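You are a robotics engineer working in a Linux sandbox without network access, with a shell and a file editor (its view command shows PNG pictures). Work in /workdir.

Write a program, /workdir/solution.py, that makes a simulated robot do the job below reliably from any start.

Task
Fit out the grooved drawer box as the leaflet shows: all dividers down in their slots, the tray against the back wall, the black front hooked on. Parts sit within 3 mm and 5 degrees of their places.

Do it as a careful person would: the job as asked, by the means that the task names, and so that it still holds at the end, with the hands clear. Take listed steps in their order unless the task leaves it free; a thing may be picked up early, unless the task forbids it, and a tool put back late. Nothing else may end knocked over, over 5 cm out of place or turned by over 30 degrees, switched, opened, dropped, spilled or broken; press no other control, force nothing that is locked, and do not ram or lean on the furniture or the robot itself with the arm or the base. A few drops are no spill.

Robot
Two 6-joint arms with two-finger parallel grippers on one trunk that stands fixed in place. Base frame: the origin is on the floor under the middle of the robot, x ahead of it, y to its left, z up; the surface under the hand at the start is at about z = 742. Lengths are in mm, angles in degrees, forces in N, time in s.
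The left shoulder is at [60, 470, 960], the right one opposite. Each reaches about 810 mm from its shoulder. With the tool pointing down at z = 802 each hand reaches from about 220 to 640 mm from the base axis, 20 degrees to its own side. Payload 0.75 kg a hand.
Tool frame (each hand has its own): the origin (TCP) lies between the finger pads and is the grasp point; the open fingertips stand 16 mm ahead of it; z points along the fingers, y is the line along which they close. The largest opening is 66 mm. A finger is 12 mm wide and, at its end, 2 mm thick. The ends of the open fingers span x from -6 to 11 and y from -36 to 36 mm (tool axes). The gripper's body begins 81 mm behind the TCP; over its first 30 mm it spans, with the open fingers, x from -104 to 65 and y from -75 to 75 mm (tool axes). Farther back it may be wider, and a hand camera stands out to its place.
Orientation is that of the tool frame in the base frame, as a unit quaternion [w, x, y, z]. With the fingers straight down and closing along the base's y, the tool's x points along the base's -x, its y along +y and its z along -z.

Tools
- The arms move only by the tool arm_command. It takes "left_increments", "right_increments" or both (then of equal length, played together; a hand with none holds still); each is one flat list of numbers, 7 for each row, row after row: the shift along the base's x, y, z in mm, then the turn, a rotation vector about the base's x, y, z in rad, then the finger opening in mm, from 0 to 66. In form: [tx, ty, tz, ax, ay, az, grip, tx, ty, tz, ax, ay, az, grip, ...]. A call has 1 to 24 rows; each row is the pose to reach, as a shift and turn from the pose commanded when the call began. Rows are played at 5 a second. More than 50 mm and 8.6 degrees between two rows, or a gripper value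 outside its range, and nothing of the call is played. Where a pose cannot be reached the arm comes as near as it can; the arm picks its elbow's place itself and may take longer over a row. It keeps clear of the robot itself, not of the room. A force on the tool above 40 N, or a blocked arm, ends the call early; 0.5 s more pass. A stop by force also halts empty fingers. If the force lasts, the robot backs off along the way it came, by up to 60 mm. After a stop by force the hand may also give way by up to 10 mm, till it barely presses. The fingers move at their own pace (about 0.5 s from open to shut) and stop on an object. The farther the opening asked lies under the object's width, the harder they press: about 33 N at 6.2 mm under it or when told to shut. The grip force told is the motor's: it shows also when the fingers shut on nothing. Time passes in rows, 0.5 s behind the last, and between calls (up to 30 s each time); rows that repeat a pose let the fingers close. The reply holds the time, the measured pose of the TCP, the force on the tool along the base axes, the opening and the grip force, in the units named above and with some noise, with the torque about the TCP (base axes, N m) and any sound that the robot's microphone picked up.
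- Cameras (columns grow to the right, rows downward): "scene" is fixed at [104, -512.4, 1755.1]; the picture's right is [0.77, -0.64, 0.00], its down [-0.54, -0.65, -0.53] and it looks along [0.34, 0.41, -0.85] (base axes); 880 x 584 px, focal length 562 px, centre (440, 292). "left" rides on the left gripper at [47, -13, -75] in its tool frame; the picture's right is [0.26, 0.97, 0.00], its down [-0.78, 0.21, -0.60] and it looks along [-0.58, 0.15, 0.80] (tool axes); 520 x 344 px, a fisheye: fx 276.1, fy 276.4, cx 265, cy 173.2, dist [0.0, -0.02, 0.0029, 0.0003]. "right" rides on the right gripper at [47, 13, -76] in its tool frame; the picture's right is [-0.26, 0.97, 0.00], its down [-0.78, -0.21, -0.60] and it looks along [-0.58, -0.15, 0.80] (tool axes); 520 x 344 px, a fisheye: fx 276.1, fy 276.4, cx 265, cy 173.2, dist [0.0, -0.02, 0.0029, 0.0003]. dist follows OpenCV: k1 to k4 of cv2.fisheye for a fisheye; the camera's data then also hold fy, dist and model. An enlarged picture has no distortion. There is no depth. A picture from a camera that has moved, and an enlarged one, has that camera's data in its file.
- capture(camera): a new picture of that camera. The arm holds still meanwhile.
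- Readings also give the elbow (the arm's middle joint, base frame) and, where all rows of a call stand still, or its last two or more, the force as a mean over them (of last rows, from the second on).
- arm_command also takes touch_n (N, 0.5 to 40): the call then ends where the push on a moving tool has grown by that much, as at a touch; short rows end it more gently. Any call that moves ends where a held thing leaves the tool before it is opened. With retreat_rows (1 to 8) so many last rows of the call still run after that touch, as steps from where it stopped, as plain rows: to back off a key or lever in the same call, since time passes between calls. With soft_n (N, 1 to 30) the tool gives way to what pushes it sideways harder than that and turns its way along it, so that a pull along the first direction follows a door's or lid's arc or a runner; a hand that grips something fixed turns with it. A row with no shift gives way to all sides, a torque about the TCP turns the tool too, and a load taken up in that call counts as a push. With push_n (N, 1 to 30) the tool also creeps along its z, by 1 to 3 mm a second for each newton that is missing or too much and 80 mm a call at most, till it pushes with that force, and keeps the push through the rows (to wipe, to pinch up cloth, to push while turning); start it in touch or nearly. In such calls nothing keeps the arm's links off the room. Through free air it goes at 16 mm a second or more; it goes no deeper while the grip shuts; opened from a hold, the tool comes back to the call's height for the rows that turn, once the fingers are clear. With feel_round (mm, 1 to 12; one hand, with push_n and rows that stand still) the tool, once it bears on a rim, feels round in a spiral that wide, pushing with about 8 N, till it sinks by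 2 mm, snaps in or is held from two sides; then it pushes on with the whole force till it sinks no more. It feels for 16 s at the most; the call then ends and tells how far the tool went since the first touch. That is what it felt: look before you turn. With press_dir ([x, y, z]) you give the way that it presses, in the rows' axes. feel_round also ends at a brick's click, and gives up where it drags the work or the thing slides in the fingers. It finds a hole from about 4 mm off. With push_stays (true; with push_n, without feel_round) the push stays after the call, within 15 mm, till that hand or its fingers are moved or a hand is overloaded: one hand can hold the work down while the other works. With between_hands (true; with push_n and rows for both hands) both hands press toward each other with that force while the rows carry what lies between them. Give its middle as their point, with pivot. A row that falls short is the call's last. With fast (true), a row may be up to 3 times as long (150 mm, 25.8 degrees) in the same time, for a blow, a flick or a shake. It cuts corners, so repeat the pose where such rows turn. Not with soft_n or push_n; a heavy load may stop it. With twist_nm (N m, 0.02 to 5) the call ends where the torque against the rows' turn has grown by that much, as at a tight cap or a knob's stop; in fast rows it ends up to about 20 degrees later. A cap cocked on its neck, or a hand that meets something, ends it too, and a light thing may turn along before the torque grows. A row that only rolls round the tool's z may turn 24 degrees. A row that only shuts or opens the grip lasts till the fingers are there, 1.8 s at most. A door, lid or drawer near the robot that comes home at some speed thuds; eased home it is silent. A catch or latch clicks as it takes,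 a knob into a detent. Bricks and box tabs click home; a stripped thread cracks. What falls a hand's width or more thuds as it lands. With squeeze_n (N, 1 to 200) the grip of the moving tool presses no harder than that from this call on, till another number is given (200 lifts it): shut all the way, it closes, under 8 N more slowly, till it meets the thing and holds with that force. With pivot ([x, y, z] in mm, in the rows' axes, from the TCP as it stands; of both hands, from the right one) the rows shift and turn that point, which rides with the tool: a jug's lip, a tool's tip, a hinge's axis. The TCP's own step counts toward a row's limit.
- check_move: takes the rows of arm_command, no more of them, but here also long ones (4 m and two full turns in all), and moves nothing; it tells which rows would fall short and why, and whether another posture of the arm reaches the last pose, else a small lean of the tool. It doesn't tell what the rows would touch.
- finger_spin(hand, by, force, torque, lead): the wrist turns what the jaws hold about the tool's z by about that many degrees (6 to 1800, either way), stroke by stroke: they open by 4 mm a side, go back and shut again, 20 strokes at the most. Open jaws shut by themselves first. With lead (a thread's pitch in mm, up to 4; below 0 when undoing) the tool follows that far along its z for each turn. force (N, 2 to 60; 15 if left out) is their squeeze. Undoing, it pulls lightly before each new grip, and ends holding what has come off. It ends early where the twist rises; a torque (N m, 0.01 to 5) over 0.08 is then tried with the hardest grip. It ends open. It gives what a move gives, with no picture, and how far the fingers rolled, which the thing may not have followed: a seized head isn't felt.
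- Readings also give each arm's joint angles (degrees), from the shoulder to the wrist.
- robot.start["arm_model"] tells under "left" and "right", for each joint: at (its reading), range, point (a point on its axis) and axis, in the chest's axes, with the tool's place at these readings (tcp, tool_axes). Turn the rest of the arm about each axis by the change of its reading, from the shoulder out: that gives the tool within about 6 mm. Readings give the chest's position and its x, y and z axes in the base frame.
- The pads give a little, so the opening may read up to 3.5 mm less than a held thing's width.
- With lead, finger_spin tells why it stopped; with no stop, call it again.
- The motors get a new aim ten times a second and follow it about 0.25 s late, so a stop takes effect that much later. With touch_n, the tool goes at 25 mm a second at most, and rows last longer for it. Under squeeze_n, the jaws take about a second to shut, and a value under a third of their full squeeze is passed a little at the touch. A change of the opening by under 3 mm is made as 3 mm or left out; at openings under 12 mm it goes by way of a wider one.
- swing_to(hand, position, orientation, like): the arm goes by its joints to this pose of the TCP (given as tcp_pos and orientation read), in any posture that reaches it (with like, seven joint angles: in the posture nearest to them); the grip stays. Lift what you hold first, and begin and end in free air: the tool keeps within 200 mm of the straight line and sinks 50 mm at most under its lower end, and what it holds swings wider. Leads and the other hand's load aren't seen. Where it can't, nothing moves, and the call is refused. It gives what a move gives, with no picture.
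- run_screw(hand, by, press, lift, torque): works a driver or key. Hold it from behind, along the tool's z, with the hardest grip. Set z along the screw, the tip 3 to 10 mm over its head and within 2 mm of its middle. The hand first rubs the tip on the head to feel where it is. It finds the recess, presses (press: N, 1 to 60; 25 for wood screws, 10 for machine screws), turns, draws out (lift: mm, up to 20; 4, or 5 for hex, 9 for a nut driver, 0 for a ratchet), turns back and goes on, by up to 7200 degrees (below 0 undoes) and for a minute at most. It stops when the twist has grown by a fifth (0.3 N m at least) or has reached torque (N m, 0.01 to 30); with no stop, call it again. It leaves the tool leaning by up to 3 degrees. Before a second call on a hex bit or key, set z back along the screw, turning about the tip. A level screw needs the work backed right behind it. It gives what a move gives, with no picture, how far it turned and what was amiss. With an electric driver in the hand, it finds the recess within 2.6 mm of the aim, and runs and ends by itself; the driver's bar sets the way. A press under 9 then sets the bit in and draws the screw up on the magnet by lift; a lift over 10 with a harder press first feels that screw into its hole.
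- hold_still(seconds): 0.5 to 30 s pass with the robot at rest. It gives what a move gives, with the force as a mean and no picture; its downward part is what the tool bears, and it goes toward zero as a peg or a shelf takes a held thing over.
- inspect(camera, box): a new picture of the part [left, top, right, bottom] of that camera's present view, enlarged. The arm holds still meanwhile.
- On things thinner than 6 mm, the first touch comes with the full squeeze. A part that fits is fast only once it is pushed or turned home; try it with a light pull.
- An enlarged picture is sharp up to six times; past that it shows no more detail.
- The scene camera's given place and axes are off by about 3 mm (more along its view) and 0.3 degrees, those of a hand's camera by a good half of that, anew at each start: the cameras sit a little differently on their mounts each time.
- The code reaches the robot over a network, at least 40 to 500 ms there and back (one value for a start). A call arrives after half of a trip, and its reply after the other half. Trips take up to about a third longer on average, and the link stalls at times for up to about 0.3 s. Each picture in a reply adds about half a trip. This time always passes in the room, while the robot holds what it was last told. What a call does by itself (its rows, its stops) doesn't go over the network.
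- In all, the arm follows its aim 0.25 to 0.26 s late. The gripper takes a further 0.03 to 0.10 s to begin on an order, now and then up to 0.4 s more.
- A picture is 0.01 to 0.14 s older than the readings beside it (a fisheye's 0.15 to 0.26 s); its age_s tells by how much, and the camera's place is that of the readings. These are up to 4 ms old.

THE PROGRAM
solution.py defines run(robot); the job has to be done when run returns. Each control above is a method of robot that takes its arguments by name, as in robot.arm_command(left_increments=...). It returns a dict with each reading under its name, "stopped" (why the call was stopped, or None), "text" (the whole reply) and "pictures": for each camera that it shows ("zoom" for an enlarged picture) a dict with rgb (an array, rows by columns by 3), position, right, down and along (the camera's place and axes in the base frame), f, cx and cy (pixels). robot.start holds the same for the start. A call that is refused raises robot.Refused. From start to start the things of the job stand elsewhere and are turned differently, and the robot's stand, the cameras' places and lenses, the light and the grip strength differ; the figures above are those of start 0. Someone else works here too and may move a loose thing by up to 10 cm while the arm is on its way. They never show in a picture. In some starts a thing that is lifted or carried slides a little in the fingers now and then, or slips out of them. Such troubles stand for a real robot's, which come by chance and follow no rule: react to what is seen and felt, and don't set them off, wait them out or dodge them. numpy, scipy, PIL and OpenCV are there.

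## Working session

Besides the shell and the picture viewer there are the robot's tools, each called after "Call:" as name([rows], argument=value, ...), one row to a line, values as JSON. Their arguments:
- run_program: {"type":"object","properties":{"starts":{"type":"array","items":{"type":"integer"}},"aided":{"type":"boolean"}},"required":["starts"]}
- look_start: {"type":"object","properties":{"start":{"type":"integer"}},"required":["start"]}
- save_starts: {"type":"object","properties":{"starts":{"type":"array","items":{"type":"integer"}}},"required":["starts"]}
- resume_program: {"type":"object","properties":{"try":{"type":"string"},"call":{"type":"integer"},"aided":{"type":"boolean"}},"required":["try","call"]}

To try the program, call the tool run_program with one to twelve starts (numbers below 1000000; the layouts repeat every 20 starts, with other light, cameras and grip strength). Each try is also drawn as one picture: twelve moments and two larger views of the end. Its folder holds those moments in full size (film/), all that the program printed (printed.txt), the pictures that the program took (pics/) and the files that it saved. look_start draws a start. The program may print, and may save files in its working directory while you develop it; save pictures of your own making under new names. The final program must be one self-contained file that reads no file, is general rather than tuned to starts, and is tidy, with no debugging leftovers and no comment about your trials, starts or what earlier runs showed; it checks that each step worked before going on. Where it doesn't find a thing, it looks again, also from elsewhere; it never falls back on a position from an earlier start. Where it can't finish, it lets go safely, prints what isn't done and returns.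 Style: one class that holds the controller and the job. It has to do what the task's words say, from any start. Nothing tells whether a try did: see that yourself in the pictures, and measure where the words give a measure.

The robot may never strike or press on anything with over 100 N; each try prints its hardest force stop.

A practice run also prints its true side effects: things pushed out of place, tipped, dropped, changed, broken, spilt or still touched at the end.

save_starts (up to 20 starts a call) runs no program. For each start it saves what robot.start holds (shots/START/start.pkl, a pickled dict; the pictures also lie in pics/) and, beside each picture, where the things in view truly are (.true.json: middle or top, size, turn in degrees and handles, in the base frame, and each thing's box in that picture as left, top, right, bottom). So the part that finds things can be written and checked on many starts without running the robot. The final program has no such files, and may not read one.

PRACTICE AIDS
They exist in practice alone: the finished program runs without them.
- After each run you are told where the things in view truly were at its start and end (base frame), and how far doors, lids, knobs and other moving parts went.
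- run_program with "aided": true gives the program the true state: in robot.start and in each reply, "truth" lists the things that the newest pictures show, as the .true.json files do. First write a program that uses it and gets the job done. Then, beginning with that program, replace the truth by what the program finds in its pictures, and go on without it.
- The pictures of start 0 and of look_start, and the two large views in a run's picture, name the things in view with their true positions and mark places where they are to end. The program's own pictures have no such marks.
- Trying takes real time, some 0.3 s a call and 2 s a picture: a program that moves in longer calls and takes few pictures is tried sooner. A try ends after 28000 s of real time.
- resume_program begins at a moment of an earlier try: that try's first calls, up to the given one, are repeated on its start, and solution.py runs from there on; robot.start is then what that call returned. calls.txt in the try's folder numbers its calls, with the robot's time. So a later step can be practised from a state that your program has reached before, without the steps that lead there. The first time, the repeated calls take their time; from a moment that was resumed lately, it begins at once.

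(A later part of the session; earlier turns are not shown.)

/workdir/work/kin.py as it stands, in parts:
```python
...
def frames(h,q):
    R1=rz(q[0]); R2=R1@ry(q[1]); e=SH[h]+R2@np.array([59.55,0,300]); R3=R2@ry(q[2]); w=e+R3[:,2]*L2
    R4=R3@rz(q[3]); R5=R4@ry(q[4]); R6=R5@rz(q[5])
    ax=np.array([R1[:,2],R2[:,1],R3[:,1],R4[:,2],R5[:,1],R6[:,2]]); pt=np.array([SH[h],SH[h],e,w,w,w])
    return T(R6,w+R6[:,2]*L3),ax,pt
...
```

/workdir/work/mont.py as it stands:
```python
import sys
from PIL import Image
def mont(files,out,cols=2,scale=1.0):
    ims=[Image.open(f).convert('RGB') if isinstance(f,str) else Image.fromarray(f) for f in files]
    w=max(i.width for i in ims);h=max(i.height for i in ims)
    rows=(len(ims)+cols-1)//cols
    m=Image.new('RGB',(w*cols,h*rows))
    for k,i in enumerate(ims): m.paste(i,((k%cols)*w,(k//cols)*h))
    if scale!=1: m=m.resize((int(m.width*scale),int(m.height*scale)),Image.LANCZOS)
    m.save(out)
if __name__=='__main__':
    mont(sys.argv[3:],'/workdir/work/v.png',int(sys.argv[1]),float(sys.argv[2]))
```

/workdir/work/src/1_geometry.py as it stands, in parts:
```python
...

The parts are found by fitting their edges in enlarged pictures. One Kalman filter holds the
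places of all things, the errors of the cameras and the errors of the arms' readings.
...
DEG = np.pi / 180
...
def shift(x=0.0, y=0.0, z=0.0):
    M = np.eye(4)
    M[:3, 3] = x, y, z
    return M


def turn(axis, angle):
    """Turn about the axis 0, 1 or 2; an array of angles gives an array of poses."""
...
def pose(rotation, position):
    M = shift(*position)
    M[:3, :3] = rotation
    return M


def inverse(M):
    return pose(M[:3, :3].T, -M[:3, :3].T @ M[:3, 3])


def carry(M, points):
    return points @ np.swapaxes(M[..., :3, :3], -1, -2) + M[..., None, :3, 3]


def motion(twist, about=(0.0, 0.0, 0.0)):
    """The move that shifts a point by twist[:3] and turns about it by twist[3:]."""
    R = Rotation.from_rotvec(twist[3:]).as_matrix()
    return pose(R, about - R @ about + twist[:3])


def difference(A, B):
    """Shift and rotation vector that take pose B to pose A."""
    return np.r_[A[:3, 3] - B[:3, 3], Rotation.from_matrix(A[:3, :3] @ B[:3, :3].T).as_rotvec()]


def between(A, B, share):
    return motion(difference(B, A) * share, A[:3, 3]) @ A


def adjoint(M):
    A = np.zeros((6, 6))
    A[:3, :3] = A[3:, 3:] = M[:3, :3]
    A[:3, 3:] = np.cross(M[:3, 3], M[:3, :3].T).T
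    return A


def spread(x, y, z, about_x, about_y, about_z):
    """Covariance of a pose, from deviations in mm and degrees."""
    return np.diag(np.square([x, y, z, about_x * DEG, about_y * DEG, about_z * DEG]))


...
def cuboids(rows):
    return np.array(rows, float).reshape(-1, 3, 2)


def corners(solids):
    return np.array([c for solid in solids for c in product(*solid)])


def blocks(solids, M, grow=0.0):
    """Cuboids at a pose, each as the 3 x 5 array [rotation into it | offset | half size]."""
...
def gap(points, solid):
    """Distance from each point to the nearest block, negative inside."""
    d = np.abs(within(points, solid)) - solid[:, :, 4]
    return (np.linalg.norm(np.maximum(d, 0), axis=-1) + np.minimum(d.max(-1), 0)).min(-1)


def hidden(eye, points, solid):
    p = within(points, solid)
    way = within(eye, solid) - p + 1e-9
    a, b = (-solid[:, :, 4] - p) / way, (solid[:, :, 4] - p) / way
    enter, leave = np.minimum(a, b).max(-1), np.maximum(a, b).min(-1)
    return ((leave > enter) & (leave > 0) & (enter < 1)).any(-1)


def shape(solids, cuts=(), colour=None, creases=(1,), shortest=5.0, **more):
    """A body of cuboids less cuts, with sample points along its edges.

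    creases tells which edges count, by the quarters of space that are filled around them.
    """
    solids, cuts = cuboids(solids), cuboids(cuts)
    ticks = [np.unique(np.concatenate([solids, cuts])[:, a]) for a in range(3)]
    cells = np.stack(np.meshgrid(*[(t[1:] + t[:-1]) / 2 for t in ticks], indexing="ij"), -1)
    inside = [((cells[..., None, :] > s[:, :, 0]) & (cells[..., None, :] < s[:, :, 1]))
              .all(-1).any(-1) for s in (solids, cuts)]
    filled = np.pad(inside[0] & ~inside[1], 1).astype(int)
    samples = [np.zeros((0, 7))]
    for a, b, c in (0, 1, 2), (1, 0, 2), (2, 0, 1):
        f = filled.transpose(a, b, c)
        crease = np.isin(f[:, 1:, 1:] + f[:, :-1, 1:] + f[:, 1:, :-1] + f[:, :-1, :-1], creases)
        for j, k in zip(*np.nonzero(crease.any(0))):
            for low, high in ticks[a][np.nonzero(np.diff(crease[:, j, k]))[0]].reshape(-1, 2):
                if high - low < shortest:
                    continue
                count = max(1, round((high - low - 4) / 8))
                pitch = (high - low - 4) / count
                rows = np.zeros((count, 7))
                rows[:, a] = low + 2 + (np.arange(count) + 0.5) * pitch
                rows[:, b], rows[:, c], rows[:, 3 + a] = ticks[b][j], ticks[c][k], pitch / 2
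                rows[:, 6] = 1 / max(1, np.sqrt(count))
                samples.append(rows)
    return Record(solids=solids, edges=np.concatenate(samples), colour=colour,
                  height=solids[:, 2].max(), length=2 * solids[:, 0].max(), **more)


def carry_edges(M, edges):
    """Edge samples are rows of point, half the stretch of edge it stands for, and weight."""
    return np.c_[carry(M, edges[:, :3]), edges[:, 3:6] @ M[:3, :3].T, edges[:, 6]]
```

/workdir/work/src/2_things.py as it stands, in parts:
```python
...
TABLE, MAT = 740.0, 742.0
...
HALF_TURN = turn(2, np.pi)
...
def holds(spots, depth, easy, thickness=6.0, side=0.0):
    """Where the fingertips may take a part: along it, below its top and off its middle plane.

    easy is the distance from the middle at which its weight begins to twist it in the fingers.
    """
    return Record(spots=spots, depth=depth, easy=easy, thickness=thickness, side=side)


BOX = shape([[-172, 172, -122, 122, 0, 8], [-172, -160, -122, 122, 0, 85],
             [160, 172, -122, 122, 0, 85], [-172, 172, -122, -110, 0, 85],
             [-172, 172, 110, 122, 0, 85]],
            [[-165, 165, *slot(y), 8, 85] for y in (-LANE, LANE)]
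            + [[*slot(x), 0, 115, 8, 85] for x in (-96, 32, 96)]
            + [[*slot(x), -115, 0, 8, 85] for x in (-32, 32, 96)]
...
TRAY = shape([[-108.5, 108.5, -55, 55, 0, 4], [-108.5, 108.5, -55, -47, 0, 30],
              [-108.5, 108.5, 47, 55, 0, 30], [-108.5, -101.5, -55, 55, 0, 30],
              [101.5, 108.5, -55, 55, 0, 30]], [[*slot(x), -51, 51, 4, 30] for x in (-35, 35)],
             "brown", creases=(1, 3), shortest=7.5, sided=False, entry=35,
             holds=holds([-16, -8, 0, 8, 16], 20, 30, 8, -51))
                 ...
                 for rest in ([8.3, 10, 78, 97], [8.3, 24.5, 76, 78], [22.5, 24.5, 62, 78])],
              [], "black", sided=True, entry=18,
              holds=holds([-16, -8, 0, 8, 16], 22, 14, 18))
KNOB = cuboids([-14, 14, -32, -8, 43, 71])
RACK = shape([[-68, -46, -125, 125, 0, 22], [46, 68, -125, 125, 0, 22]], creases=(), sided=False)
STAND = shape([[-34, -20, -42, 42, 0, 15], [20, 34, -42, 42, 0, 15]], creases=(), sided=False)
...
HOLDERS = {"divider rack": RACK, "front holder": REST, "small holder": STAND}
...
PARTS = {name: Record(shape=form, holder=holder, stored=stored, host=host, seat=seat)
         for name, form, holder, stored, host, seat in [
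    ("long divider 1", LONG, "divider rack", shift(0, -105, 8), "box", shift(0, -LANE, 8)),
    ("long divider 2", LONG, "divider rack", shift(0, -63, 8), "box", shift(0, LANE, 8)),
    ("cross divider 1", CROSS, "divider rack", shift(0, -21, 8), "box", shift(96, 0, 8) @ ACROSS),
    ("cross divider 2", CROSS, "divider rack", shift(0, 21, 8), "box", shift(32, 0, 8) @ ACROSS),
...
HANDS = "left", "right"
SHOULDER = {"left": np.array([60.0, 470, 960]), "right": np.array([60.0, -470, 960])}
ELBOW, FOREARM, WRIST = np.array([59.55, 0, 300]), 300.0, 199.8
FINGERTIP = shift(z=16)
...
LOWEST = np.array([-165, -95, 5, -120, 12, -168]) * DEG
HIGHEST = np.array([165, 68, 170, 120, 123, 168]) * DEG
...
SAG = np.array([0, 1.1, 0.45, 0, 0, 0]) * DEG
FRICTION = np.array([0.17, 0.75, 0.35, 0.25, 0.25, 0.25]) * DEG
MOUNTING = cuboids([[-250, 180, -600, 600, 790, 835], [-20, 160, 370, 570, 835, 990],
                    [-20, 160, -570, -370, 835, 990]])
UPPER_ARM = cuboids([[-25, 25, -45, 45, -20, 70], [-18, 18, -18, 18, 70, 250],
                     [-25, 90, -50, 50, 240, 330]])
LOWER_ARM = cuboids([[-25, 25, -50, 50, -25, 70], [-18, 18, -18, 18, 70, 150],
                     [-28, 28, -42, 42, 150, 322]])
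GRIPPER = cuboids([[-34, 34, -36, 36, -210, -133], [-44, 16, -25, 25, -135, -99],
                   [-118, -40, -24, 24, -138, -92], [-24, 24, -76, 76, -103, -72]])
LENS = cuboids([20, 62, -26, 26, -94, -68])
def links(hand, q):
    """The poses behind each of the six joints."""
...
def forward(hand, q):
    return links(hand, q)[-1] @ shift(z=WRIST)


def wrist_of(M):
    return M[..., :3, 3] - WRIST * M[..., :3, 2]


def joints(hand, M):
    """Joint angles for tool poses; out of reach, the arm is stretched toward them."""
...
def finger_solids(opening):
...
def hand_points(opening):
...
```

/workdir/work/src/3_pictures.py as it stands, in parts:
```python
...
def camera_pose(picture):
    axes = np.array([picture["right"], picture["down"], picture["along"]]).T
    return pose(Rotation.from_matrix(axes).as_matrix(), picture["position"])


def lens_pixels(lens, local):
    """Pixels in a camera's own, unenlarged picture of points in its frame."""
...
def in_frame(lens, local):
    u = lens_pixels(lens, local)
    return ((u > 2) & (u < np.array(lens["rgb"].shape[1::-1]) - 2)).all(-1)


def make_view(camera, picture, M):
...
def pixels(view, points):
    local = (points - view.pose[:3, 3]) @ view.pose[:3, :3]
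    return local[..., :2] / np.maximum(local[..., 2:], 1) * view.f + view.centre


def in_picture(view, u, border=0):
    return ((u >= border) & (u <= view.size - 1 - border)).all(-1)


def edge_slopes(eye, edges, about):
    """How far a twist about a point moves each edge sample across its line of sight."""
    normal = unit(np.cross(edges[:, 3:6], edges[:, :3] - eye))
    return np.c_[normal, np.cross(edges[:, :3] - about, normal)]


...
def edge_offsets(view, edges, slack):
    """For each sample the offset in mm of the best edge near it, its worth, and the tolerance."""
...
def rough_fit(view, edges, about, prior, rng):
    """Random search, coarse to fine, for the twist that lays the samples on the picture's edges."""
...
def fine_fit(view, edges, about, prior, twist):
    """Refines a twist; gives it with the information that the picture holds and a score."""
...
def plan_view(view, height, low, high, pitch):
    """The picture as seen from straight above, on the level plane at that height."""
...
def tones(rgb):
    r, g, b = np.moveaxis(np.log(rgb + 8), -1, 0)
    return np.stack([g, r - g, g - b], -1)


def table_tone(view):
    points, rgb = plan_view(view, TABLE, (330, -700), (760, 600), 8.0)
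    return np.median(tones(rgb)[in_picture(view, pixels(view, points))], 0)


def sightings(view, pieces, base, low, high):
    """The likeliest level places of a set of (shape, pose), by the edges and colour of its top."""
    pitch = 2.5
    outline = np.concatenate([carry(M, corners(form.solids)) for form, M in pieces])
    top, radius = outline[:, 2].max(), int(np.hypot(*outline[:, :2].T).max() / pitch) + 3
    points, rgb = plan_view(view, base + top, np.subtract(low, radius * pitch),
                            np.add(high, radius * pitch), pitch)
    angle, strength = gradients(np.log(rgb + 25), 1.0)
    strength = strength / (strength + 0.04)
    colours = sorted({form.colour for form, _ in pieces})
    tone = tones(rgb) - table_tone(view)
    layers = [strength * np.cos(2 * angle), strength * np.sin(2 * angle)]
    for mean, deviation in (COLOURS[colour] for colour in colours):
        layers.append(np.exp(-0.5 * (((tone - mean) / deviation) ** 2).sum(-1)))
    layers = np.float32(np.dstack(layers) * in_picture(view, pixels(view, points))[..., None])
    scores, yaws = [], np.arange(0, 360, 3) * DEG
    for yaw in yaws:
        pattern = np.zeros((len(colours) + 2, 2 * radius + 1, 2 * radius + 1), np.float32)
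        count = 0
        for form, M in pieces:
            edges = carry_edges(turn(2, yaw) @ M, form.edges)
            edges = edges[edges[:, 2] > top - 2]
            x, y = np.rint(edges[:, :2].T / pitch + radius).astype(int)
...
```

```bash
cd /workdir/work/src; python3 - <<'E'
s=open('1_geometry.py').read()
s=s.replace('''def shape(solids, cuts=(), colour=None, creases=(1,), shortest=5.0, **more):
    """A body of cuboids less cuts, with sample points along its edges.

    creases tells which edges count, by the quarters of space that are filled around them.
''','''def shape(solids, cuts=(), colour=None, creases=(1,), shortest=5.0, bulk=(), **more):
    """A body of cuboids less cuts, with sample points along its edges.

    creases tells which edges count, by the quarters of space that are filled around them;
    bulk takes up room but has no straight edges.
''')
s=s.replace('''    return Record(solids=solids, edges=np.concatenate(samples), colour=colour,
                  height=solids[:, 2].max(), length=2 * solids[:, 0].max(), **more)''','''    return Record(solids=np.concatenate([solids, cuboids(bulk)]), edges=np.concatenate(samples),
                  colour=colour, height=solids[:, 2].max(), length=2 * solids[:, 0].max(), **more)''')
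open('1_geometry.py','w').write(s)
s=open('2_things.py').read()
s=s.replace('''[], "black", sided=True, entry=18,''','''[], "black", bulk=[-14, 14, -32, -8, 43, 71], sided=True, entry=18,''').replace('KNOB = cuboids([-14, 14, -32, -8, 43, 71])\n','')
open('2_things.py','w').write(s)
s=open('3_pictures.py').read()
a=s.index('def table_tone'); b=s.index('def sightings')
s=s[:a]+s[b:]
s=s.replace('''def sightings(view, pieces, base, low, high):
    """The likeliest level places of a set of (shape, pose), by the edges and colour of its top."""
    pitch = 2.5
''','''def sightings(view, pieces, base, low, high, shown):
    """The likeliest level places of a set of (shape, pose), by the edges and colour of its top.

    shown tells for a grid of points which of them the picture shows.
    """
    pitch = 2.5
''')
s=s.replace('''    tone = tones(rgb) - table_tone(view)
''','''    tone = tones(rgb) - view.table
''')
s=s.replace("in_picture(view, pixels(view, points))[..., None])","shown(view, points)[..., None])")
open('3_pictures.py','w').write(s)
E
cat > 4_state.py <<'E'
# ---------------------------------------------------------------- the controller and the job

ARM_SLACK = spread(0.9, 0.9, 0.9, 0.25, 0.25, 0.25)
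STANDING = spread(8, 8, 0.4, 0.15, 0.15, 3)
NUDGED = spread(1.5, 1.5, 0.1, 0.03, 0.03, 0.4)
MOVED = spread(45, 45, 0, 0, 0, 12)
PLAY = spread(1.5, 0.6, 0.2, 0.7, 0.1, 0.3)
SLIDING = spread(1.5, 0.2, 1.5, 0.7, 1.5, 0.2)
SLID = spread(10, 1, 8, 3, 15, 1)
POOR_FIT, SURE_FIT = 0.35, 0.55


class DrawerFitter:
    """Looks, plans and moves. A RuntimeError from any step means that the job cannot go on."""

    def __init__(self, robot):
        self.robot = robot
        self.rng = np.random.default_rng(0)
        self.frames, self.cov = {}, np.zeros((0, 0))
        self.arms, self.lenses = {}, {}
        self.done = []
        self.mat = None
        self.fixtures = np.concatenate([
            blocks(MOUNTING, np.eye(4)), blocks(cuboids([0, 1500, -1500, 1500, 700, TABLE]), np.eye(4))])
        pictures = robot.start["pictures"]
        self.lenses["scene"] = pictures["scene"]
        self.add("scene", None, camera_pose(pictures["scene"]), spread(4, 4, 7, 0.35, 0.35, 0.35))
        for hand in HANDS:
            tool = self.read_tool(robot.start, hand)
            mount = inverse(tool) @ camera_pose(pictures[hand])
            self.arms[hand] = Record(q=joints(hand, tool), command=tool, adrift=True, mount=mount,
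                                     grip=66.0, opening=66.0, sag=SAG.copy(), friction=FRICTION.copy())
            self.lenses[hand + " camera"] = pictures[hand]
            self.add(hand + " base", None, np.eye(4), spread(2, 2, 2, 0.08, 0.08, 0.1))
            self.add(hand + " joints", hand + " base", np.zeros(6),
                     np.diag(np.square([0.8, 0.8, 1.0, 2.5, 2.5, 2.5]) * DEG ** 2))
            self.add(hand, hand + " joints", np.eye(4), ARM_SLACK)
            self.add(hand + " camera", hand, mount, spread(2, 2, 2, 0.25, 0.25, 0.25))

    # ------------------------------------------------------------ what is known

    def add(self, name, parent, local, doubt, form=None):
        """Enters a frame with its pose in its parent's, or forgets what was known of it."""
        if name not in self.frames:
            self.frames[name] = Record(at=slice(len(self.cov), len(self.cov) + 6), shape=form, side=0.0)
            self.cov = block_diag(self.cov, doubt)
        frame = self.frames[name]
        frame.parent, frame.local = parent, local
        self.cov[frame.at] = self.cov[:, frame.at] = 0
        self.cov[frame.at, frame.at] = doubt

    def locate(self, name):
        """The pose of a frame, and the twist that each unknown gives it."""
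        if name is None:
            return np.eye(4), np.zeros((6, len(self.cov)))
        frame = self.frames[name]
        M, J = self.locate(frame.parent)
        if frame.local.ndim == 2:
            M = M @ frame.local
            J[:, frame.at] = adjoint(M)
            return M, J
        hand = name.split()[0]
        chain = [M @ link for link in links(hand, self.arms[hand].q + frame.local)]
        J[:, frame.at] = np.transpose([adjoint(link)[:, 3 + axis]
                                       for link, axis in zip(chain, (2, 1, 1, 2, 1, 2))])
        return chain[-1] @ shift(z=WRIST), J

    def where(self, name):
        return self.locate(name)[0]

    def correct(self, change):
        for frame in self.frames.values():
            step = change[frame.at]
            frame.local = frame.local @ motion(step) if frame.local.ndim == 2 else frame.local + step

    def transform(self, name, rows):
        """Replaces a frame's unknowns by these combinations of all unknowns."""
        A = np.eye(len(self.cov))
        A[self.frames[name].at] = rows
        self.cov = A @ self.cov @ A.T

    def attach(self, name, parent, turned=np.eye(4)):
        """From now on the thing goes with another parent; its axes may be turned as well."""
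        (M, J), (P, K) = self.locate(name), self.locate(parent)
        M = M @ turned
        self.transform(name, adjoint(inverse(M)) @ (J - K))
        self.frames[name].parent, self.frames[name].local = parent, inverse(P) @ M

    def turn_round(self, name):
        self.attach(name, self.frames[name].parent, HALF_TURN)
        self.frames[name].side *= -1

    def about_grip(self, name, doubt):
        """A held thing turns about the fingertips, any other about its own foot."""
        frame = self.frames[name]
        if frame.parent not in HANDS:
            return doubt
        A = adjoint(shift(*(inverse(frame.local) @ FINGERTIP)[:3, 3]))
        return A @ doubt @ A.T

    def loosen(self, name, doubt):
        at = self.frames[name].at
        self.cov[at, at] += self.about_grip(name, doubt)

    def things(self, without=()):
        return [name for name, frame in self.frames.items() if frame.shape and name not in without]

    def held(self, hand):
        return next((name for name in self.things() if self.frames[name].parent == hand), None)

    def members(self, name):
        """A holder is seen by the parts that stand in it."""
        if name in HOLDERS:
            return [part for part in self.things() if self.frames[part].parent == name]
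        return [name]

    def solids(self, names, grow=0.0):
        return np.concatenate([np.zeros((0, 3, 5))] + [
            blocks(self.frames[name].shape.solids, self.where(name), grow) for name in names])

    def arm_solids(self, hand, tool=None, grow=0.0, lens=True):
        tool = self.where(hand) if tool is None else tool
        chain = links(hand, joints(hand, tool))
        fingers = finger_solids(self.arms[hand].opening)
        return np.concatenate([blocks(UPPER_ARM, chain[1], grow), blocks(LOWER_ARM, chain[2], grow),
                               blocks(GRIPPER, tool, grow), blocks(LENS[:int(lens)], tool, grow),
                               blocks(fingers, tool, grow / 2)])

    def obstacles(self, hand, without=()):
        other = other_hand(hand)
        return np.concatenate([self.fixtures, self.arm_solids(other, grow=15),
                               self.solids(self.things([self.held(hand), *without]))])

    def clearance(self, hand, tools, solid, opening=None):
        """For each tool pose, the least gap from the arm and its load to these blocks."""
        points = hand_points(self.arms[hand].opening if opening is None else opening)
        load = self.held(hand)
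        if load:
            frame = self.frames[load]
            points = np.concatenate([points, carry(frame.local, frame.shape.edges[::3, :3])])
        q = joints(hand, tools)
        forearm = (shift(*SHOULDER[hand]) @ turn(2, q[:, 0]) @ turn(1, q[:, 1]) @ shift(*ELBOW)
                   @ turn(1, q[:, 2]))
        points = np.concatenate([carry(tools, points), carry(forearm, corners(LOWER_ARM))], 1)
        return np.array([gap(row, solid).min() for row in points])

E
cat > 5_motion.py <<'E'
    # ------------------------------------------------------------ moving

    @staticmethod
    def read_tool(reply, hand):
        w, x, y, z = reply[hand + "_orientation"]
        return pose(Rotation.from_quat([x, y, z, w]).as_matrix(), reply[hand + "_tcp_pos"])

    def note(self, reply):
        """Takes in a reply's readings. The farther a hand went, the less its local error holds."""
        for hand, arm in self.arms.items():
            tool = self.read_tool(reply, hand)
            step = difference(tool, forward(hand, arm.q))
            arm.q, arm.opening = joints(hand, tool), reply[hand + "_opening"]
            keep = np.exp(-0.005 - np.linalg.norm(step[:3]) / 250 - np.linalg.norm(step[3:]) / 0.8)
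            frame = self.frames[hand]
            frame.local = between(np.eye(4), frame.local, keep)
            self.transform(hand, keep * np.eye(len(self.cov))[frame.at])
            self.loosen(hand, (1 - keep ** 2) * ARM_SLACK)
        return not reply["stopped"]

    def rest(self, seconds=0.5):
        self.note(self.robot.hold_still(seconds=seconds))

    def anchor(self, hand):
        """After a stop the commanded pose is unknown: sets it anew, where the hand is."""
        arm = self.arms[hand]
        arm.command = forward(hand, arm.q - arm.sag)
        x, y, z, w = Rotation.from_matrix(arm.command[:3, :3]).as_quat().tolist()
        try:
            arm.adrift = not self.note(self.robot.swing_to(
                hand=hand, position=arm.command[:3, 3].tolist(), orientation=[w, x, y, z]))
        except self.robot.Refused:
            pass

    def play(self, rows):
        """Sends rows of commanded joint angles, equally many for each hand; False if stopped."""
        for first in range(0, len(next(iter(rows.values()))), 24):
            increments = {}
            for hand, path in rows.items():
                arm = self.arms[hand]
                tools = [forward(hand, q) for q in path[first:first + 24]]
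                increments[hand + "_increments"] = [
                    float(v) for M in tools for v in (*difference(M, arm.command), arm.grip)]
                arm.command = tools[-1]
            if not self.note(self.robot.arm_command(**increments)):
                for hand in rows:
                    arm = self.arms[hand]
                    arm.command, arm.adrift = forward(hand, arm.q - arm.sag), True
                return False
        return True

    def aim(self, hand, tools):
        """The joint readings at which the tool truly has these poses."""
        base, offsets, slack = (self.frames[hand + part].local for part in (" base", " joints", ""))
        return joints(hand, inverse(base) @ tools @ inverse(slack)) - offsets

    def follow(self, paths, learn=True):
        """Goes through joint readings, leading each joint by its friction, and then lets up."""
        rows, ways = {}, {}
        for hand, path in paths.items():
            arm = self.arms[hand]
            way, last, rows[hand] = np.zeros(6), arm.q, []
            for q in path:
                moved = np.abs(q - last) > 0.06 * DEG
                way, last = np.where(moved, np.sign(q - last), way), np.where(moved, q, last)
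                rows[hand].append(q - arm.sag + way * arm.friction)
            rows[hand] += [rows[hand][-1], rows[hand][-1], path[-1] - arm.sag]
            ways[hand] = way
        if not self.play(rows):
            return False
        for hand, way in ways.items() if learn else ():
            arm = self.arms[hand]
            short = np.clip(paths[hand][-1] - arm.q, -0.6 * DEG, 0.6 * DEG) * np.abs(way)
            arm.friction = np.clip(arm.friction + 0.2 * short * way, 0.1 * FRICTION, 2.2 * FRICTION)
            arm.sag = np.clip(arm.sag - 0.2 * short, SAG - 2 * FRICTION, SAG + 2 * FRICTION)
        return True

    def glide(self, hand, goal, pace=8.0, learn=True):
        """Moves the tool straight to a pose, by so many mm a row."""
        start = self.where(hand)
        way = difference(goal, start)
        count = int(max(np.linalg.norm(way[:3]), 200 * np.linalg.norm(way[3:])) / pace) + 1
        tools = np.array([between(start, goal, k / count) for k in range(1, count + 1)])
        return self.follow({hand: self.aim(hand, tools)}, learn)

    def settle(self, hand, goal, tolerance, points=FINGERTIP[None, :3, 3], tries=5):
        """Corrects in free air until points of the tool are that near their places, sideways."""
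        for _ in range(tries):
            miss = np.abs(carry(self.where(hand), points) - carry(goal, points))
            if np.hypot(miss[:, 0], miss[:, 1]).max() < tolerance and miss[:, 2].max() < 2 * tolerance:
                return True
            self.glide(hand, goal)
        return False

    def jaws(self, hand, opening):
        arm = self.arms[hand]
        if abs(arm.grip - opening) >= 3:
            arm.grip = float(opening)
            self.play({hand: [joints(hand, arm.command)] * 3})
        return arm.opening

    def route(self, hand, goal):
        """The joint path to a pose that is short and keeps clear, and its least gap on the way."""
        start, solid, routes = self.where(hand), self.obstacles(hand), []
        for lift, reach in [(0, 600), *product((40, 80, 130, 200), (590, 520, 440))]:
            stops = [start, raised(hand, start, lift, reach), raised(hand, goal, lift, reach), goal]
            stops = self.aim(hand, np.array(stops))
            path = [stops[0]]
            for a, b in zip(stops, stops[1:]):
                count = int(np.abs((b - a) * [18, 18, 12, 9, 9, 9]).sum() * 0.9) + 1
                path += [a + (b - a) * k / count for k in range(1, count + 1)]
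            tools = np.array([self.frames[hand + " base"].local
                              @ forward(hand, q + self.frames[hand + " joints"].local) for q in path])
            gaps = self.clearance(hand, tools, solid)
            ends = np.minimum(*(np.linalg.norm(tools[:, :3, 3] - end[:3, 3], axis=1) * 0.5 + edge
                                for end, edge in ((start, gaps[0]), (goal, gaps[-1]))))
            lack = np.maximum(np.minimum(ends, 35) - gaps, 0).max()
            routes.append((len(path) + 3 * lack, lack, path[1:]))
            if lack == 0 and not lift:
                break
        return min(routes, key=lambda option: option[0])[1:]

    def travel(self, hand, goal):
        """Takes the hand through free air to a pose; an empty other hand makes way."""
        for _ in range(3):
            if self.arms[hand].adrift:
                self.anchor(hand)
            lack, path = self.route(hand, goal)
            other = other_hand(hand)
            if lack > 10 and self.arms[other].grip > 0 and self.in_the_way(hand, path):
                self.follow({other: self.route(other, self.parking(other))[1]}, learn=False)
                lack, path = self.route(hand, goal)
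            if self.follow({hand: path}, learn=False):
                if np.abs(self.arms[hand].q - path[-1]).max() < 4 * DEG:
                    return True
                self.arms[hand].adrift = True
        return False

    def in_the_way(self, hand, path):
        tools = np.array([forward(hand, q) for q in path])
        return self.clearance(hand, tools, self.arm_solids(other_hand(hand))).min() < 50

    def parking(self, hand):
        """A pose off the table in which the arm hides the least from the scene camera."""
        out = np.sign(SHOULDER[hand][1])
        table = np.array(list(product(range(300, 701, 50), range(-600, 601, 60), [780.0])))
        options = []
        for waist, lean in product((-75, -45, 25, 55, 85), (-25, 10)):
            tool = forward(hand, np.array([out * waist, lean, 100 - lean, 0, 80, 0]) * DEG)
            tool = shift(z=1020 - tool[2, 3]) @ tool
            shade = hidden(self.where("scene")[:3, 3], table, self.arm_solids(hand, tool, 15)).sum()
            options.append((shade + (8 if waist < 0 else 0) + abs(waist - 40) / 30, tool))
        return min(options, key=lambda option: option[0])[1]

    def park(self, hand):
        self.travel(hand, self.parking(hand))

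E
cat > 6_look.py <<'E'
    # ------------------------------------------------------------ looking

    def photograph(self, camera, points):
        """An enlarged view of these points, or None where the camera does not face them."""
        lens = self.lenses[camera]
        M, J = self.locate(camera)
        size = np.array(lens["rgb"].shape[1::-1])
        u = lens_pixels(lens, carry(inverse(M), points))
        margin = 5 + 2 * lens["f"] * np.sqrt(np.trace(J[3:] @ self.cov @ J[3:].T) / 3)
        middle, half = (u.max(0) + u.min(0)) / 2, np.maximum(np.ptp(u, axis=0) / 2 + margin, size / 12)
        low, high = np.clip(middle - half, 0, size), np.clip(middle + half, 0, size)
        if (high - low).min() < 25:
            return None
        hand = camera.split()[0]
        picture = self.robot.inspect(camera=hand, box=[int(v) for v in (*low, *high)])["pictures"]["zoom"]
        return make_view(camera, picture, M)

    def screens(self, camera, without=()):
        """The blocks that may hide something from a camera."""
        return np.concatenate([self.solids(self.things(without), 0.3)] + [
            self.arm_solids(hand, grow=4, lens=not camera.startswith(hand)) for hand in HANDS])

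    def shown(self, view, points):
        """Which of a grid of points the view shows, free of the arms and of known things."""
        coarse = points[::3, ::3].reshape(-1, 3)
        free = (in_picture(view, pixels(view, coarse), 2)
                & in_frame(self.lenses[view.camera], carry(inverse(view.pose), coarse)))
        screens = self.screens(view.camera, view.sought)
        screens[:, :, 4] += 4
        for part in np.array_split(np.nonzero(free)[0], 8):
            free[part] = ~hidden(view.pose[:3, 3], coarse[part], screens)
        free = free.reshape(points[::3, ::3].shape[:2]).repeat(3, 0).repeat(3, 1)
        return free[:points.shape[0], :points.shape[1]]

    def visible(self, camera, eye, name, moved=np.eye(4), screens=None):
        """The edge samples of a thing that a camera at this pose would see, were it so moved."""
        members = self.members(name)
        edges = np.concatenate([carry_edges(self.where(part), self.frames[part].shape.edges)
                                for part in members])
        edges = edges[in_frame(self.lenses[camera], carry(inverse(eye) @ moved, edges[:, :3]))]
        unmoved = carry(inverse(moved), eye[None, :3, 3])[0]
        edges = edges[~hidden(unmoved, edges[:, :3], self.solids(members, -0.15))]
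        screens = self.screens(camera, members) if screens is None else screens
        return edges[~hidden(eye[:3, 3], carry(moved, edges[:, :3]), screens)]

    def relation(self, view, name):
        """A thing's pose, and the twist about it that each unknown gives it against the camera."""
        (view.pose, K), (M, J) = self.locate(view.camera), self.locate(name)
        return M, adjoint(shift(*-M[:3, 3])) @ (J - K)

    def match(self, view, name, doubt=np.zeros((6, 6))):
        """Where the view shows a thing, allowing for some more doubt; None if too little shows."""
        M, G = self.relation(view, name)
        A = adjoint(pose(M[:3, :3], (0, 0, 0)))
        prior = G @ self.cov @ G.T + A @ self.about_grip(name, doubt) @ A.T
        about, twist = M[:3, 3], np.zeros(6)
        for stage in "rough", "fine":
            moved = motion(twist, about)
            edges = self.visible(view.camera, view.pose, name, moved)
            edges = edges[in_picture(view, pixels(view, carry(moved, edges[:, :3])), 3)]
            if len(edges) < 10:
                return None
            if stage == "rough":
                twist = rough_fit(view, edges, about, prior, self.rng)
        return fine_fit(view, edges, about, prior, twist)

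    def accept(self, view, name, found):
        M, G = self.relation(view, name)
        seen = inverse(view.pose) @ motion(found.twist, M[:3, 3]) @ M
        for _ in range(3):
            link = self.cov @ G.T
            self.correct(link @ np.linalg.solve(G @ link, difference(view.pose @ seen, M)))
            M, G = self.relation(view, name)
        link = self.cov @ G.T
        self.cov -= link @ np.linalg.solve(np.eye(6) + found.information @ G @ link,
                                           found.information) @ link.T
        self.cov = (self.cov + self.cov.T) / 2

    def weigh_side(self, view, name):
        """Gathers evidence on which way round a nearly symmetric thing stands."""
        M, frame = self.relation(view, name)[0], self.frames[name]
        for sign, moved in (1, np.eye(4)), (-1, M @ HALF_TURN @ inverse(M)):
            edges = carry_edges(moved, self.visible(view.camera, view.pose, name, moved))
            edges = edges[in_picture(view, pixels(view, edges[:, :3]), 3)]
            if len(edges):
                frame.side += sign * (edge_offsets(view, edges, 1.2)[1] - 0.4).sum()
        if frame.side < 0:
            self.turn_round(name)

    def fit(self, view, name):
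        """Takes in what a view shows of a thing; gives the fit's score, or None if it is hidden."""
        found = self.match(view, name)
        if found is None:
            return None
        parent = self.frames[name].parent
        if found.score < SURE_FIT and (parent is None or parent in HANDS):
            doubt = SLID if parent else MOVED
            other = self.match(view, name, doubt)
            if other and other.score > max(found.score + 0.1, POOR_FIT):
                self.loosen(name, doubt)
                found = other
        if found.score > POOR_FIT:
            self.accept(view, name, found)
        return found.score

    def look(self, cameras, names):
        """Looks at things with these cameras; gives each thing's best score, None where unseen."""
        points = np.concatenate([carry(self.where(part), corners(self.frames[part].shape.solids))
                                 for name in names for part in self.members(name)])
        views = [self.photograph(camera, points) for camera in cameras]
        self.rest()
        scores = dict.fromkeys(names)
        for view, name in product(filter(None, views), names):
            score = self.fit(view, name)
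            if score is not None:
                scores[name] = max(score, scores[name] or 0)
                if score > POOR_FIT and self.is_doubtful(name):
                    self.weigh_side(view, name)
        return scores

    def is_doubtful(self, name):
        frame = self.frames[name]
        return frame.shape.sided and frame.side < 25 and not self.holds_parts(name)

    def holds_parts(self, name):
        return any(frame.parent == name for frame in self.frames.values())

    def outlooks(self, hand, target, distances=(330, 420)):
        """Tool poses, within reach and clear of everything, from which the camera faces a point."""
        mount = inverse(self.frames[hand + " camera"].local)
        tools = np.array([
            shift(*target) @ turn(2, around * DEG) @ turn(1, (180 - lean) * DEG) @ shift(z=-distance)
            @ turn(2, roll * DEG) @ turn(0, -14 * DEG) @ mount
            for around, lean, distance, roll in product(
                range(0, 360, 30), (12, 28, 44, 58), distances, range(0, 360, 60))])
        q = joints(hand, tools)
        near = np.linalg.norm(wrist_of(tools) - SHOULDER[hand], axis=1) < 585
        tools = tools[near & (q > LOWEST + 0.1).all(1) & (q < HIGHEST - 0.1).all(1)]
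        tools = tools[self.rng.permutation(len(tools))[:150]]
        return tools[self.clearance(hand, tools, self.obstacles(hand), 66) > 50] if len(tools) else tools

    def watch(self, hand, name, host=None, elsewhere=False):
        """Moves an empty hand to where its camera, with the scene's, tells a thing's pose best."""
        self.jaws(hand, 66)
        camera, M, form = hand + " camera", self.where(name), self.frames[name].shape
        ends = carry(M, np.array([[-form.length / 2, 0, 0], [form.length / 2, 0, 0]])) - M[:3, 3]
        lever = np.concatenate([adjoint(shift(*-end))[:3] for end in ends])
        loose = np.linalg.inv(spread(3, 3, 3, 2, 2, 2))
        mount, scene = self.frames[camera].local, self.where("scene")
        others = {thing: np.concatenate([self.solids(self.things(self.members(thing)), 0.3),
                                         self.arm_solids(other_hand(hand), grow=8)])
                  for thing in (name, host) if thing}

        def information(source, eye, tool):
            own = self.arm_solids(hand, tool, 8, lens=source == "scene")
            total = np.zeros((6, 6))
            for thing, screens in others.items():
                edges = self.visible(source, eye, thing, screens=np.concatenate([screens, own]))
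                slopes = edge_slopes(eye[:3, 3], edges, M[:3, 3])
                total += np.linalg.inv((slopes.T * edges[:, 6] * 4) @ slopes + 0.1 * loose)
            return np.linalg.inv(total)

        here, best = self.where(hand), (np.inf, None)
        tools = list(self.outlooks(hand, M[:3, 3])[:60])
        if not elsewhere and self.clearance(hand, here[None], self.obstacles(hand))[0] > 35:
            tools.append(here)
        for tool in tools:
            known = loose + information(camera, tool @ mount, tool) + 0.4 * information("scene", scene, tool)
            away = np.abs(joints(hand, tool) - joints(hand, here)).max()
            if not elsewhere or away > 0.4:
                cost = np.log(np.trace(lever @ np.linalg.solve(known, lever.T))) + 0.1 * away + 0.2 * (away > 0)
                best = min(best, (cost, tool), key=lambda option: option[0])
        if best[1] is not None and best[1] is not here:
            self.travel(hand, best[1])

    def enter(self, name, M):
        """Puts a standing thing, with the parts that it holds, at a pose."""
        self.add(name, None, M, STANDING, {"box": BOX, "tray": TRAY, **HOLDERS}[name])
        for part, plan in PARTS.items():
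            if plan.holder == name and part not in self.frames:
                self.add(part, name, plan.stored, PLAY, plan.shape)

    def spot(self, camera, name, middle, half):
        """Searches a stretch of the table for a standing thing with one camera."""
        low, high = np.subtract(middle, half), np.add(middle, half)
        area = np.array(list(product(*zip(low, high), [TABLE + 30])))
        view = self.photograph(camera, area)
        if view is None:
            return False
        known = name in self.frames
        before = self.where(name) if known else shift(z=-1000)
        self.enter(name, before)
        view.sought = [part for part in self.things() if name in (part, self.frames[part].parent)]
        points, rgb = plan_view(view, TABLE, low - 100, high + 100, 6.0)
        free = self.shown(view, points)
        if free.sum() > 300:
            view.table = np.median(tones(rgb)[free], 0)
            pieces = [(self.frames[part].shape, inverse(before) @ self.where(part))
                      for part in self.members(name)]
            base = MAT if name == "box" else TABLE
            for score, M in sightings(view, pieces, base, low, high, self.shown)[:2]:
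                if score > 0.8 and self.confirm(camera, name, M):
                    return True
        self.enter(name, before)
        return False

    def confirm(self, camera, name, M):
        """Takes a close look at a sighting, either way round, and keeps it if it fits well."""
        self.enter(name, M)
        view = self.photograph(camera, np.concatenate([
            carry(self.where(part), corners(self.frames[part].shape.solids)) for part in self.members(name)]))
        found = view and self.match(view, name)
        if name in HOLDERS and view:
            self.enter(name, M @ HALF_TURN)
            other = self.match(view, name)
            if other and (not found or other.score > found.score):
                found = other
            else:
                self.enter(name, M)
        if not found or found.score < POOR_FIT + 0.05 or found.count < 25:
            return False
        self.accept(view, name, found)
        if self.is_doubtful(name):
            self.weigh_side(view, name)
        return True

    def find(self, name, middle=(500, 0), half=(240, 680)):
        """Searches with the scene camera and then, stretch by stretch, with the hands' cameras."""
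        if self.spot("scene", name, middle, half):
            return
        strips = np.linspace(-1, 1, 1 + 2 * int(half[1] / 200)) * max(half[1] - 180, 0) + middle[1]
        for attempt, y in product(range(2), sorted(strips, key=lambda y: -abs(y))):
            hand = "left" if y > 0 else "right"
            hand = other_hand(hand) if self.held(hand) else hand
            self.jaws(hand, 66)
            target = np.array([middle[0], y, TABLE])
            tools = self.outlooks(hand, target, (480, 560))
            if len(tools):
                steep = (tools @ self.frames[hand + " camera"].local)[:, 2, 3]
                self.travel(hand, tools[np.argmax(steep + attempt * self.rng.normal(0, 100, len(tools)))])
                if self.spot(hand + " camera", name, target[:2], (half[0], 200)):
                    return
        raise RuntimeError(f"the {name} was not found")

    def find_limits(self):
        """Finds the mat, on which the box may be slid, and the leaflet's foot behind it."""
        y = self.where("box")[1, 3]
        low, high = (200, y - 450), (900, y + 450)
        view = self.photograph("scene", np.array(list(product(*zip(low, high), [TABLE]))))
        view.sought = []
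        points, rgb = plan_view(view, TABLE, low, high, 4.0)
        free, tone = self.shown(view, points), tones(rgb)
        tone = tone - np.median(tone[free & (points[..., 0] > 330) & (points[..., 0] < 650)], 0)
        green = free & (tone[..., 1] < -0.3) & (tone[..., 0] < 0) & (points[..., 0] < 720)
        green = points[cv2.erode(np.uint8(green), np.ones((3, 3))) > 0]
        under = carry(self.where("box"), corners(BOX.solids))
        self.mat = np.array([self.where("box")[:2, 3] + side * np.array([80, 150]) for side in (-1, 1)])
        if len(green) > 30:
            seen = np.percentile(green[:, :2], (0.5, 99.5), axis=0)
            self.mat = np.array([np.minimum(seen[0] - 4, seen[1] - (272, 402)) if np.ptp(seen[:, 0]) > 250 else seen[0] - 4,
                                 seen[1] + 4])
        white = free & (tone[..., 0] > 0.15) & (tone[..., 1] < -0.09) & (tone[..., 2] < -0.12)
        white = cv2.erode(np.uint8(white & (points[..., 0] > self.mat[1, 0])), np.ones((2, 2)))
        white = points[white > 0]
        foot = shift(max(self.mat[1, 0], under[:, 0].max()) + 15, y, TABLE)
        reach = (-300, 300)
        if len(white) > 300:
            lines = []
            for yaw in np.arange(-20, 21) * DEG:
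                local = carry(turn(2, -yaw), white)
                first = np.percentile(local[:, 0], 0.3)
                lines.append((local[local[:, 0] < first + 10, 1], turn(2, yaw) @ shift(first - 4, 0, TABLE)))
            along, foot = max(lines, key=lambda line: len(line[0]))
            reach = min(along.min(), along.max() - 430), max(along.max(), along.min() + 430)
        self.fixtures = np.concatenate([self.fixtures, blocks(
            cuboids([[0, 200, *reach, 0, 130], [45, 200, *reach, 130, 270]]), foot)])

E
cat >> 2_things.py <<'E'
def other_hand(hand):
    return HANDS[hand == "left"]


def raised(hand, tool, lift, reach):
    """The tool pose lifted, and drawn toward the shoulder till the wrist is within that reach."""
    w = wrist_of(tool) + [0, 0, lift] - SHOULDER[hand]
    out = np.hypot(w[0], w[1])
    share = min(1.0, np.sqrt(max(reach ** 2 - w[2] ** 2, 250 ** 2)) / out) if lift else 1.0
    return shift(*w[:2] * (share - 1), lift) @ tool


E
cat > 8_end.py <<'E'
    def survey(self):
        for hand in HANDS:
            self.park(hand)
        for name in "box", "divider rack", "front holder", "tray", "small holder":
            self.find(name)
        self.find_limits()


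def run(robot):
    DrawerFitter(robot).work()
E
cd ..; cat > dev.py <<'E'
"""Development harness: builds main.py from src/, logs calls, draws fits."""
import glob, os, pickle, sys, time, json, zlib
import numpy as np, cv2
np.set_printoptions(precision=2,suppress=True,linewidth=220)
def build(dst='/workdir/work/main.py'):
    open(dst,'w').write(''.join(open(f).read() for f in sorted(glob.glob('/workdir/work/src/*.py'))))
def load(path):
    import importlib.util
    spec=importlib.util.spec_from_file_location('main',path); m=importlib.util.module_from_spec(spec); sys.modules['main']=m; spec.loader.exec_module(m); return m
class Tap:
    """wraps the robot: keeps truth away from the program, records the replies"""
    def __init__(s,robot):
        s._r=robot; s.Refused=robot.Refused; s.truth={}; s.n=0; s.f=open('calls.pkl','wb'); s.last={}
        s.start=s._take('start',{},robot.start)
    def _take(s,name,kw,r):
        r=dict(r); 
        for t in r.get('truth') or []: pass
        if r.get('truth'): s.truth=r['truth']
        if 'clock' in r: s.last=r
        small=dict(r); small['pictures']={k:{**p,'rgb':p['rgb'] if name=='start' else None} for k,p in (r.get('pictures') or {}).items()}
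        pickle.dump((name,kw,small),s.f); s.f.flush()
        if r.get('stopped'): log('STOPPED',s.n,name,r['stopped'])
        return r
    def __getattr__(s,name):
        def call(**kw):
            s.n+=1
            try: r=getattr(s._r,name)(**kw)
            except s.Refused as e:
                pickle.dump((name,kw,str(e)),s.f); log('REFUSED',s.n,name,e); raise
            return s._take(name,kw,r)
        return call
LOG=None
def log(*a):
    global LOG
    if LOG is None: LOG=open('log.txt','w')
    print(*a,file=LOG,flush=True)
def overlay(m,view,edges,worth=None):
    im=np.ascontiguousarray(np.clip((view.rgb/255.)**.75*255,0,255).astype(np.uint8))
    for k,(a,b) in enumerate(zip(m.pixels(view,edges[:,:3]-.35*edges[:,3:6]),m.pixels(view,edges[:,:3]+.35*edges[:,3:6]))):
        col=(0,255,255) if worth is None or worth[k]>.4 else (255,0,255)
        cv2.line(im,tuple(np.rint(a*16).astype(int)),tuple(np.rint(b*16).astype(int)),col,1,cv2.LINE_AA,4)
    return im
def instrument(m,save=True):
    F=m.DrawerFitter; os.makedirs('fits',exist_ok=True)
    def wrap(name,after=None,before=None):
        if not hasattr(F,name): return
        old=getattr(F,name)
        def new(self,*a,**k):
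            if before: before(self,*a,**k)
            t=time.process_time(); r=old(self,*a,**k)
            if after: after(self,r,time.process_time()-t,*a,**k)
            return r
        setattr(F,name,new)
    def photo(self,r,t,camera,points):
        if r: r.n=self.robot.n; r.drawn=[]
    wrap('photograph',photo)
    def match(self,r,t,view,name,doubt=None):
        if r is None: log(f'    #{view.n} {view.camera} {name}: hidden'); return
        log(f'    #{view.n} {view.camera} {name}{"" if doubt is None else " wide"}: {r.score:.2f} n{r.count} d{r.twist[:3].round(1)}{np.degrees(r.twist[3:]).round(1)} {t:.1f}s')
        if save:
            M=self.where(name); mv=m.motion(r.twist,M[:3,3]); e=m.carry_edges(mv,self.visible(view.camera,view.pose,name,mv))
            e=e[m.in_picture(view,m.pixels(view,e[:,:3]),3)]
            if len(e):
                w=m.edge_offsets(view,e,1.0)[1]
                pickle.dump((view.n,name,m.pixels(view,e[:,:3]-.35*e[:,3:6]).astype(np.float32),m.pixels(view,e[:,:3]+.35*e[:,3:6]).astype(np.float32),w.astype(np.float16),r.score,view.pose,mv@M),open('fits/all.pkl','ab'))
    wrap('match',match)
    def brief(a): return ' '.join(x if isinstance(x,str) else str(x[:3,3].round(0)) if getattr(x,'shape',0)==(4,4) else str(x)[:40] for x in a)
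    for name in ('travel','watch','find','pick','insert','drag','turn_round','anchor','press','release','shift_box','recover','regrip'):
        wrap(name,before=lambda self,*a,_n=name,**k:log(f'[{self.robot.n} t{self.robot.last.get("clock",0):.0f}] {_n}',brief(a)),
             after=(lambda self,r,t,*a,_n=name,**k:log(f'   {_n} ->',r if isinstance(r,(bool,str,np.bool_,type(None))) else '',f'{t:.1f}s')) if name in ('pick','insert','drag','shift_box') else None)
    wrap('weigh_side',lambda self,r,t,view,name:log(f'      side {name} {self.frames[name].side:.1f}'))
    wrap('route',lambda self,r,t,hand,goal:r[0]>1 and log(f'      route lack {r[0]:.0f} rows {len(r[1])} {t:.1f}s'))
    def settle(self,r,t,hand,goal,*a,**k):
        d=m.difference(self.where(hand),goal); log(f'    [{self.robot.n}] settle {r} {d[:3].round(1)} {np.degrees(d[3:]).round(2)} F{self.robot.last[hand+"_ft_force"]}')
    wrap('settle',settle)
    wrap('jaws',lambda self,r,t,hand,o:o<10 and log(f'    [{self.robot.n}] jaws {hand} {r} {self.robot.last[hand+"_grip_force"]}N'))
    def offs(self,r,t,name,*a):
        log(f'    [{self.robot.n}] ends {name} {r[0].round(1)} {r[1].round(1)}')
    wrap('ends',offs)
def state(m,f):
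    for n in f.things():
        M=f.where(n); log(f'  {n}: {M[:3,3].round(1)} yaw {np.degrees(np.arctan2(M[1,0],M[0,0])):.1f} tilt {np.degrees(np.arccos(min(1,M[2,2]))):.1f} in {f.frames[n].parent} side {f.frames[n].side:.0f}')
    for h in m.HANDS: log(' ',h,'offsets',np.degrees(f.frames[h+' joints'].local),'sag',np.degrees(f.arms[h].sag),'fric',np.degrees(f.arms[h].friction))
    log('  mat',f.mat if f.mat is None else f.mat.ravel())
def start(robot,path='/workdir/work/main.py'):
    import shutil; shutil.copy(path,'main.py')
    m=load('main.py'); instrument(m); f=m.DrawerFitter(Tap(robot)); return m,f
if __name__=='__main__': build()
E
python3 dev.py; python3 -c "import main"; cat > /workdir/solution.py <<'E'
import sys; sys.path.insert(0,'/workdir/work')
import dev, numpy as np
def run(robot):
    m,f=dev.start(robot)
    try:
        f.survey()
        for k in range(2):
            for h in m.HANDS:
                f.watch(h,'box',elsewhere=True); f.look([h+' camera','scene'],['box'])
            for h in m.HANDS: f.park(h)
    finally: dev.state(m,f)
E
cat > fits.py <<'E'
"""python3 fits.py RUN n1 n2 ... [-c cols] [-s scale] [-raw]"""
import sys,pickle,glob,numpy as np,cv2
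from PIL import Image
from mont import mont
a=sys.argv[1:]; cols=3; sc=1.0; raw='-raw' in a
if raw: a.remove('-raw')
if '-c' in a: i=a.index('-c'); cols=int(a[i+1]); del a[i:i+2]
if '-s' in a: i=a.index('-s'); sc=float(a[i+1]); del a[i:i+2]
run=glob.glob(f'/workdir/runs/{a[0]}*')[0]; recs=[]
f=open(run+'/fits/all.pkl','rb')
while True:
    try: recs.append(pickle.load(f))
    except EOFError: break
ims=[]
for n in map(int,a[1:]):
    im=np.array(Image.open(f'{run}/pics/{n:03d}_zoom.png').convert('RGB')); im=np.clip((im/255.)**.75*255,0,255).astype(np.uint8)
    im=cv2.resize(im,None,fx=sc,fy=sc,interpolation=cv2.INTER_CUBIC if sc>1 else cv2.INTER_AREA); best={}
    for r in recs:
        if r[0]==n and r[5]>best.get(r[1],[0]*6)[5]: best[r[1]]=r
    for r in ([] if raw else best.values()):
        for p,q,w in zip(*r[2:5]): cv2.line(im,tuple(np.rint(((p+.5)*sc-.5)*16).astype(int)),tuple(np.rint(((q+.5)*sc-.5)*16).astype(int)),(0,255,255) if w>.4 else (255,0,255),1,cv2.LINE_AA,4)
    cv2.putText(im,f'#{n} '+' '.join(f'{k[:5]} {r[5]:.2f}' for k,r in best.items()),(4,14),0,.45,(255,255,255),1); ims.append(im)
mont(ims,'/workdir/work/v.png',min(cols,len(ims)))
E
```

```text
(no output)
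```

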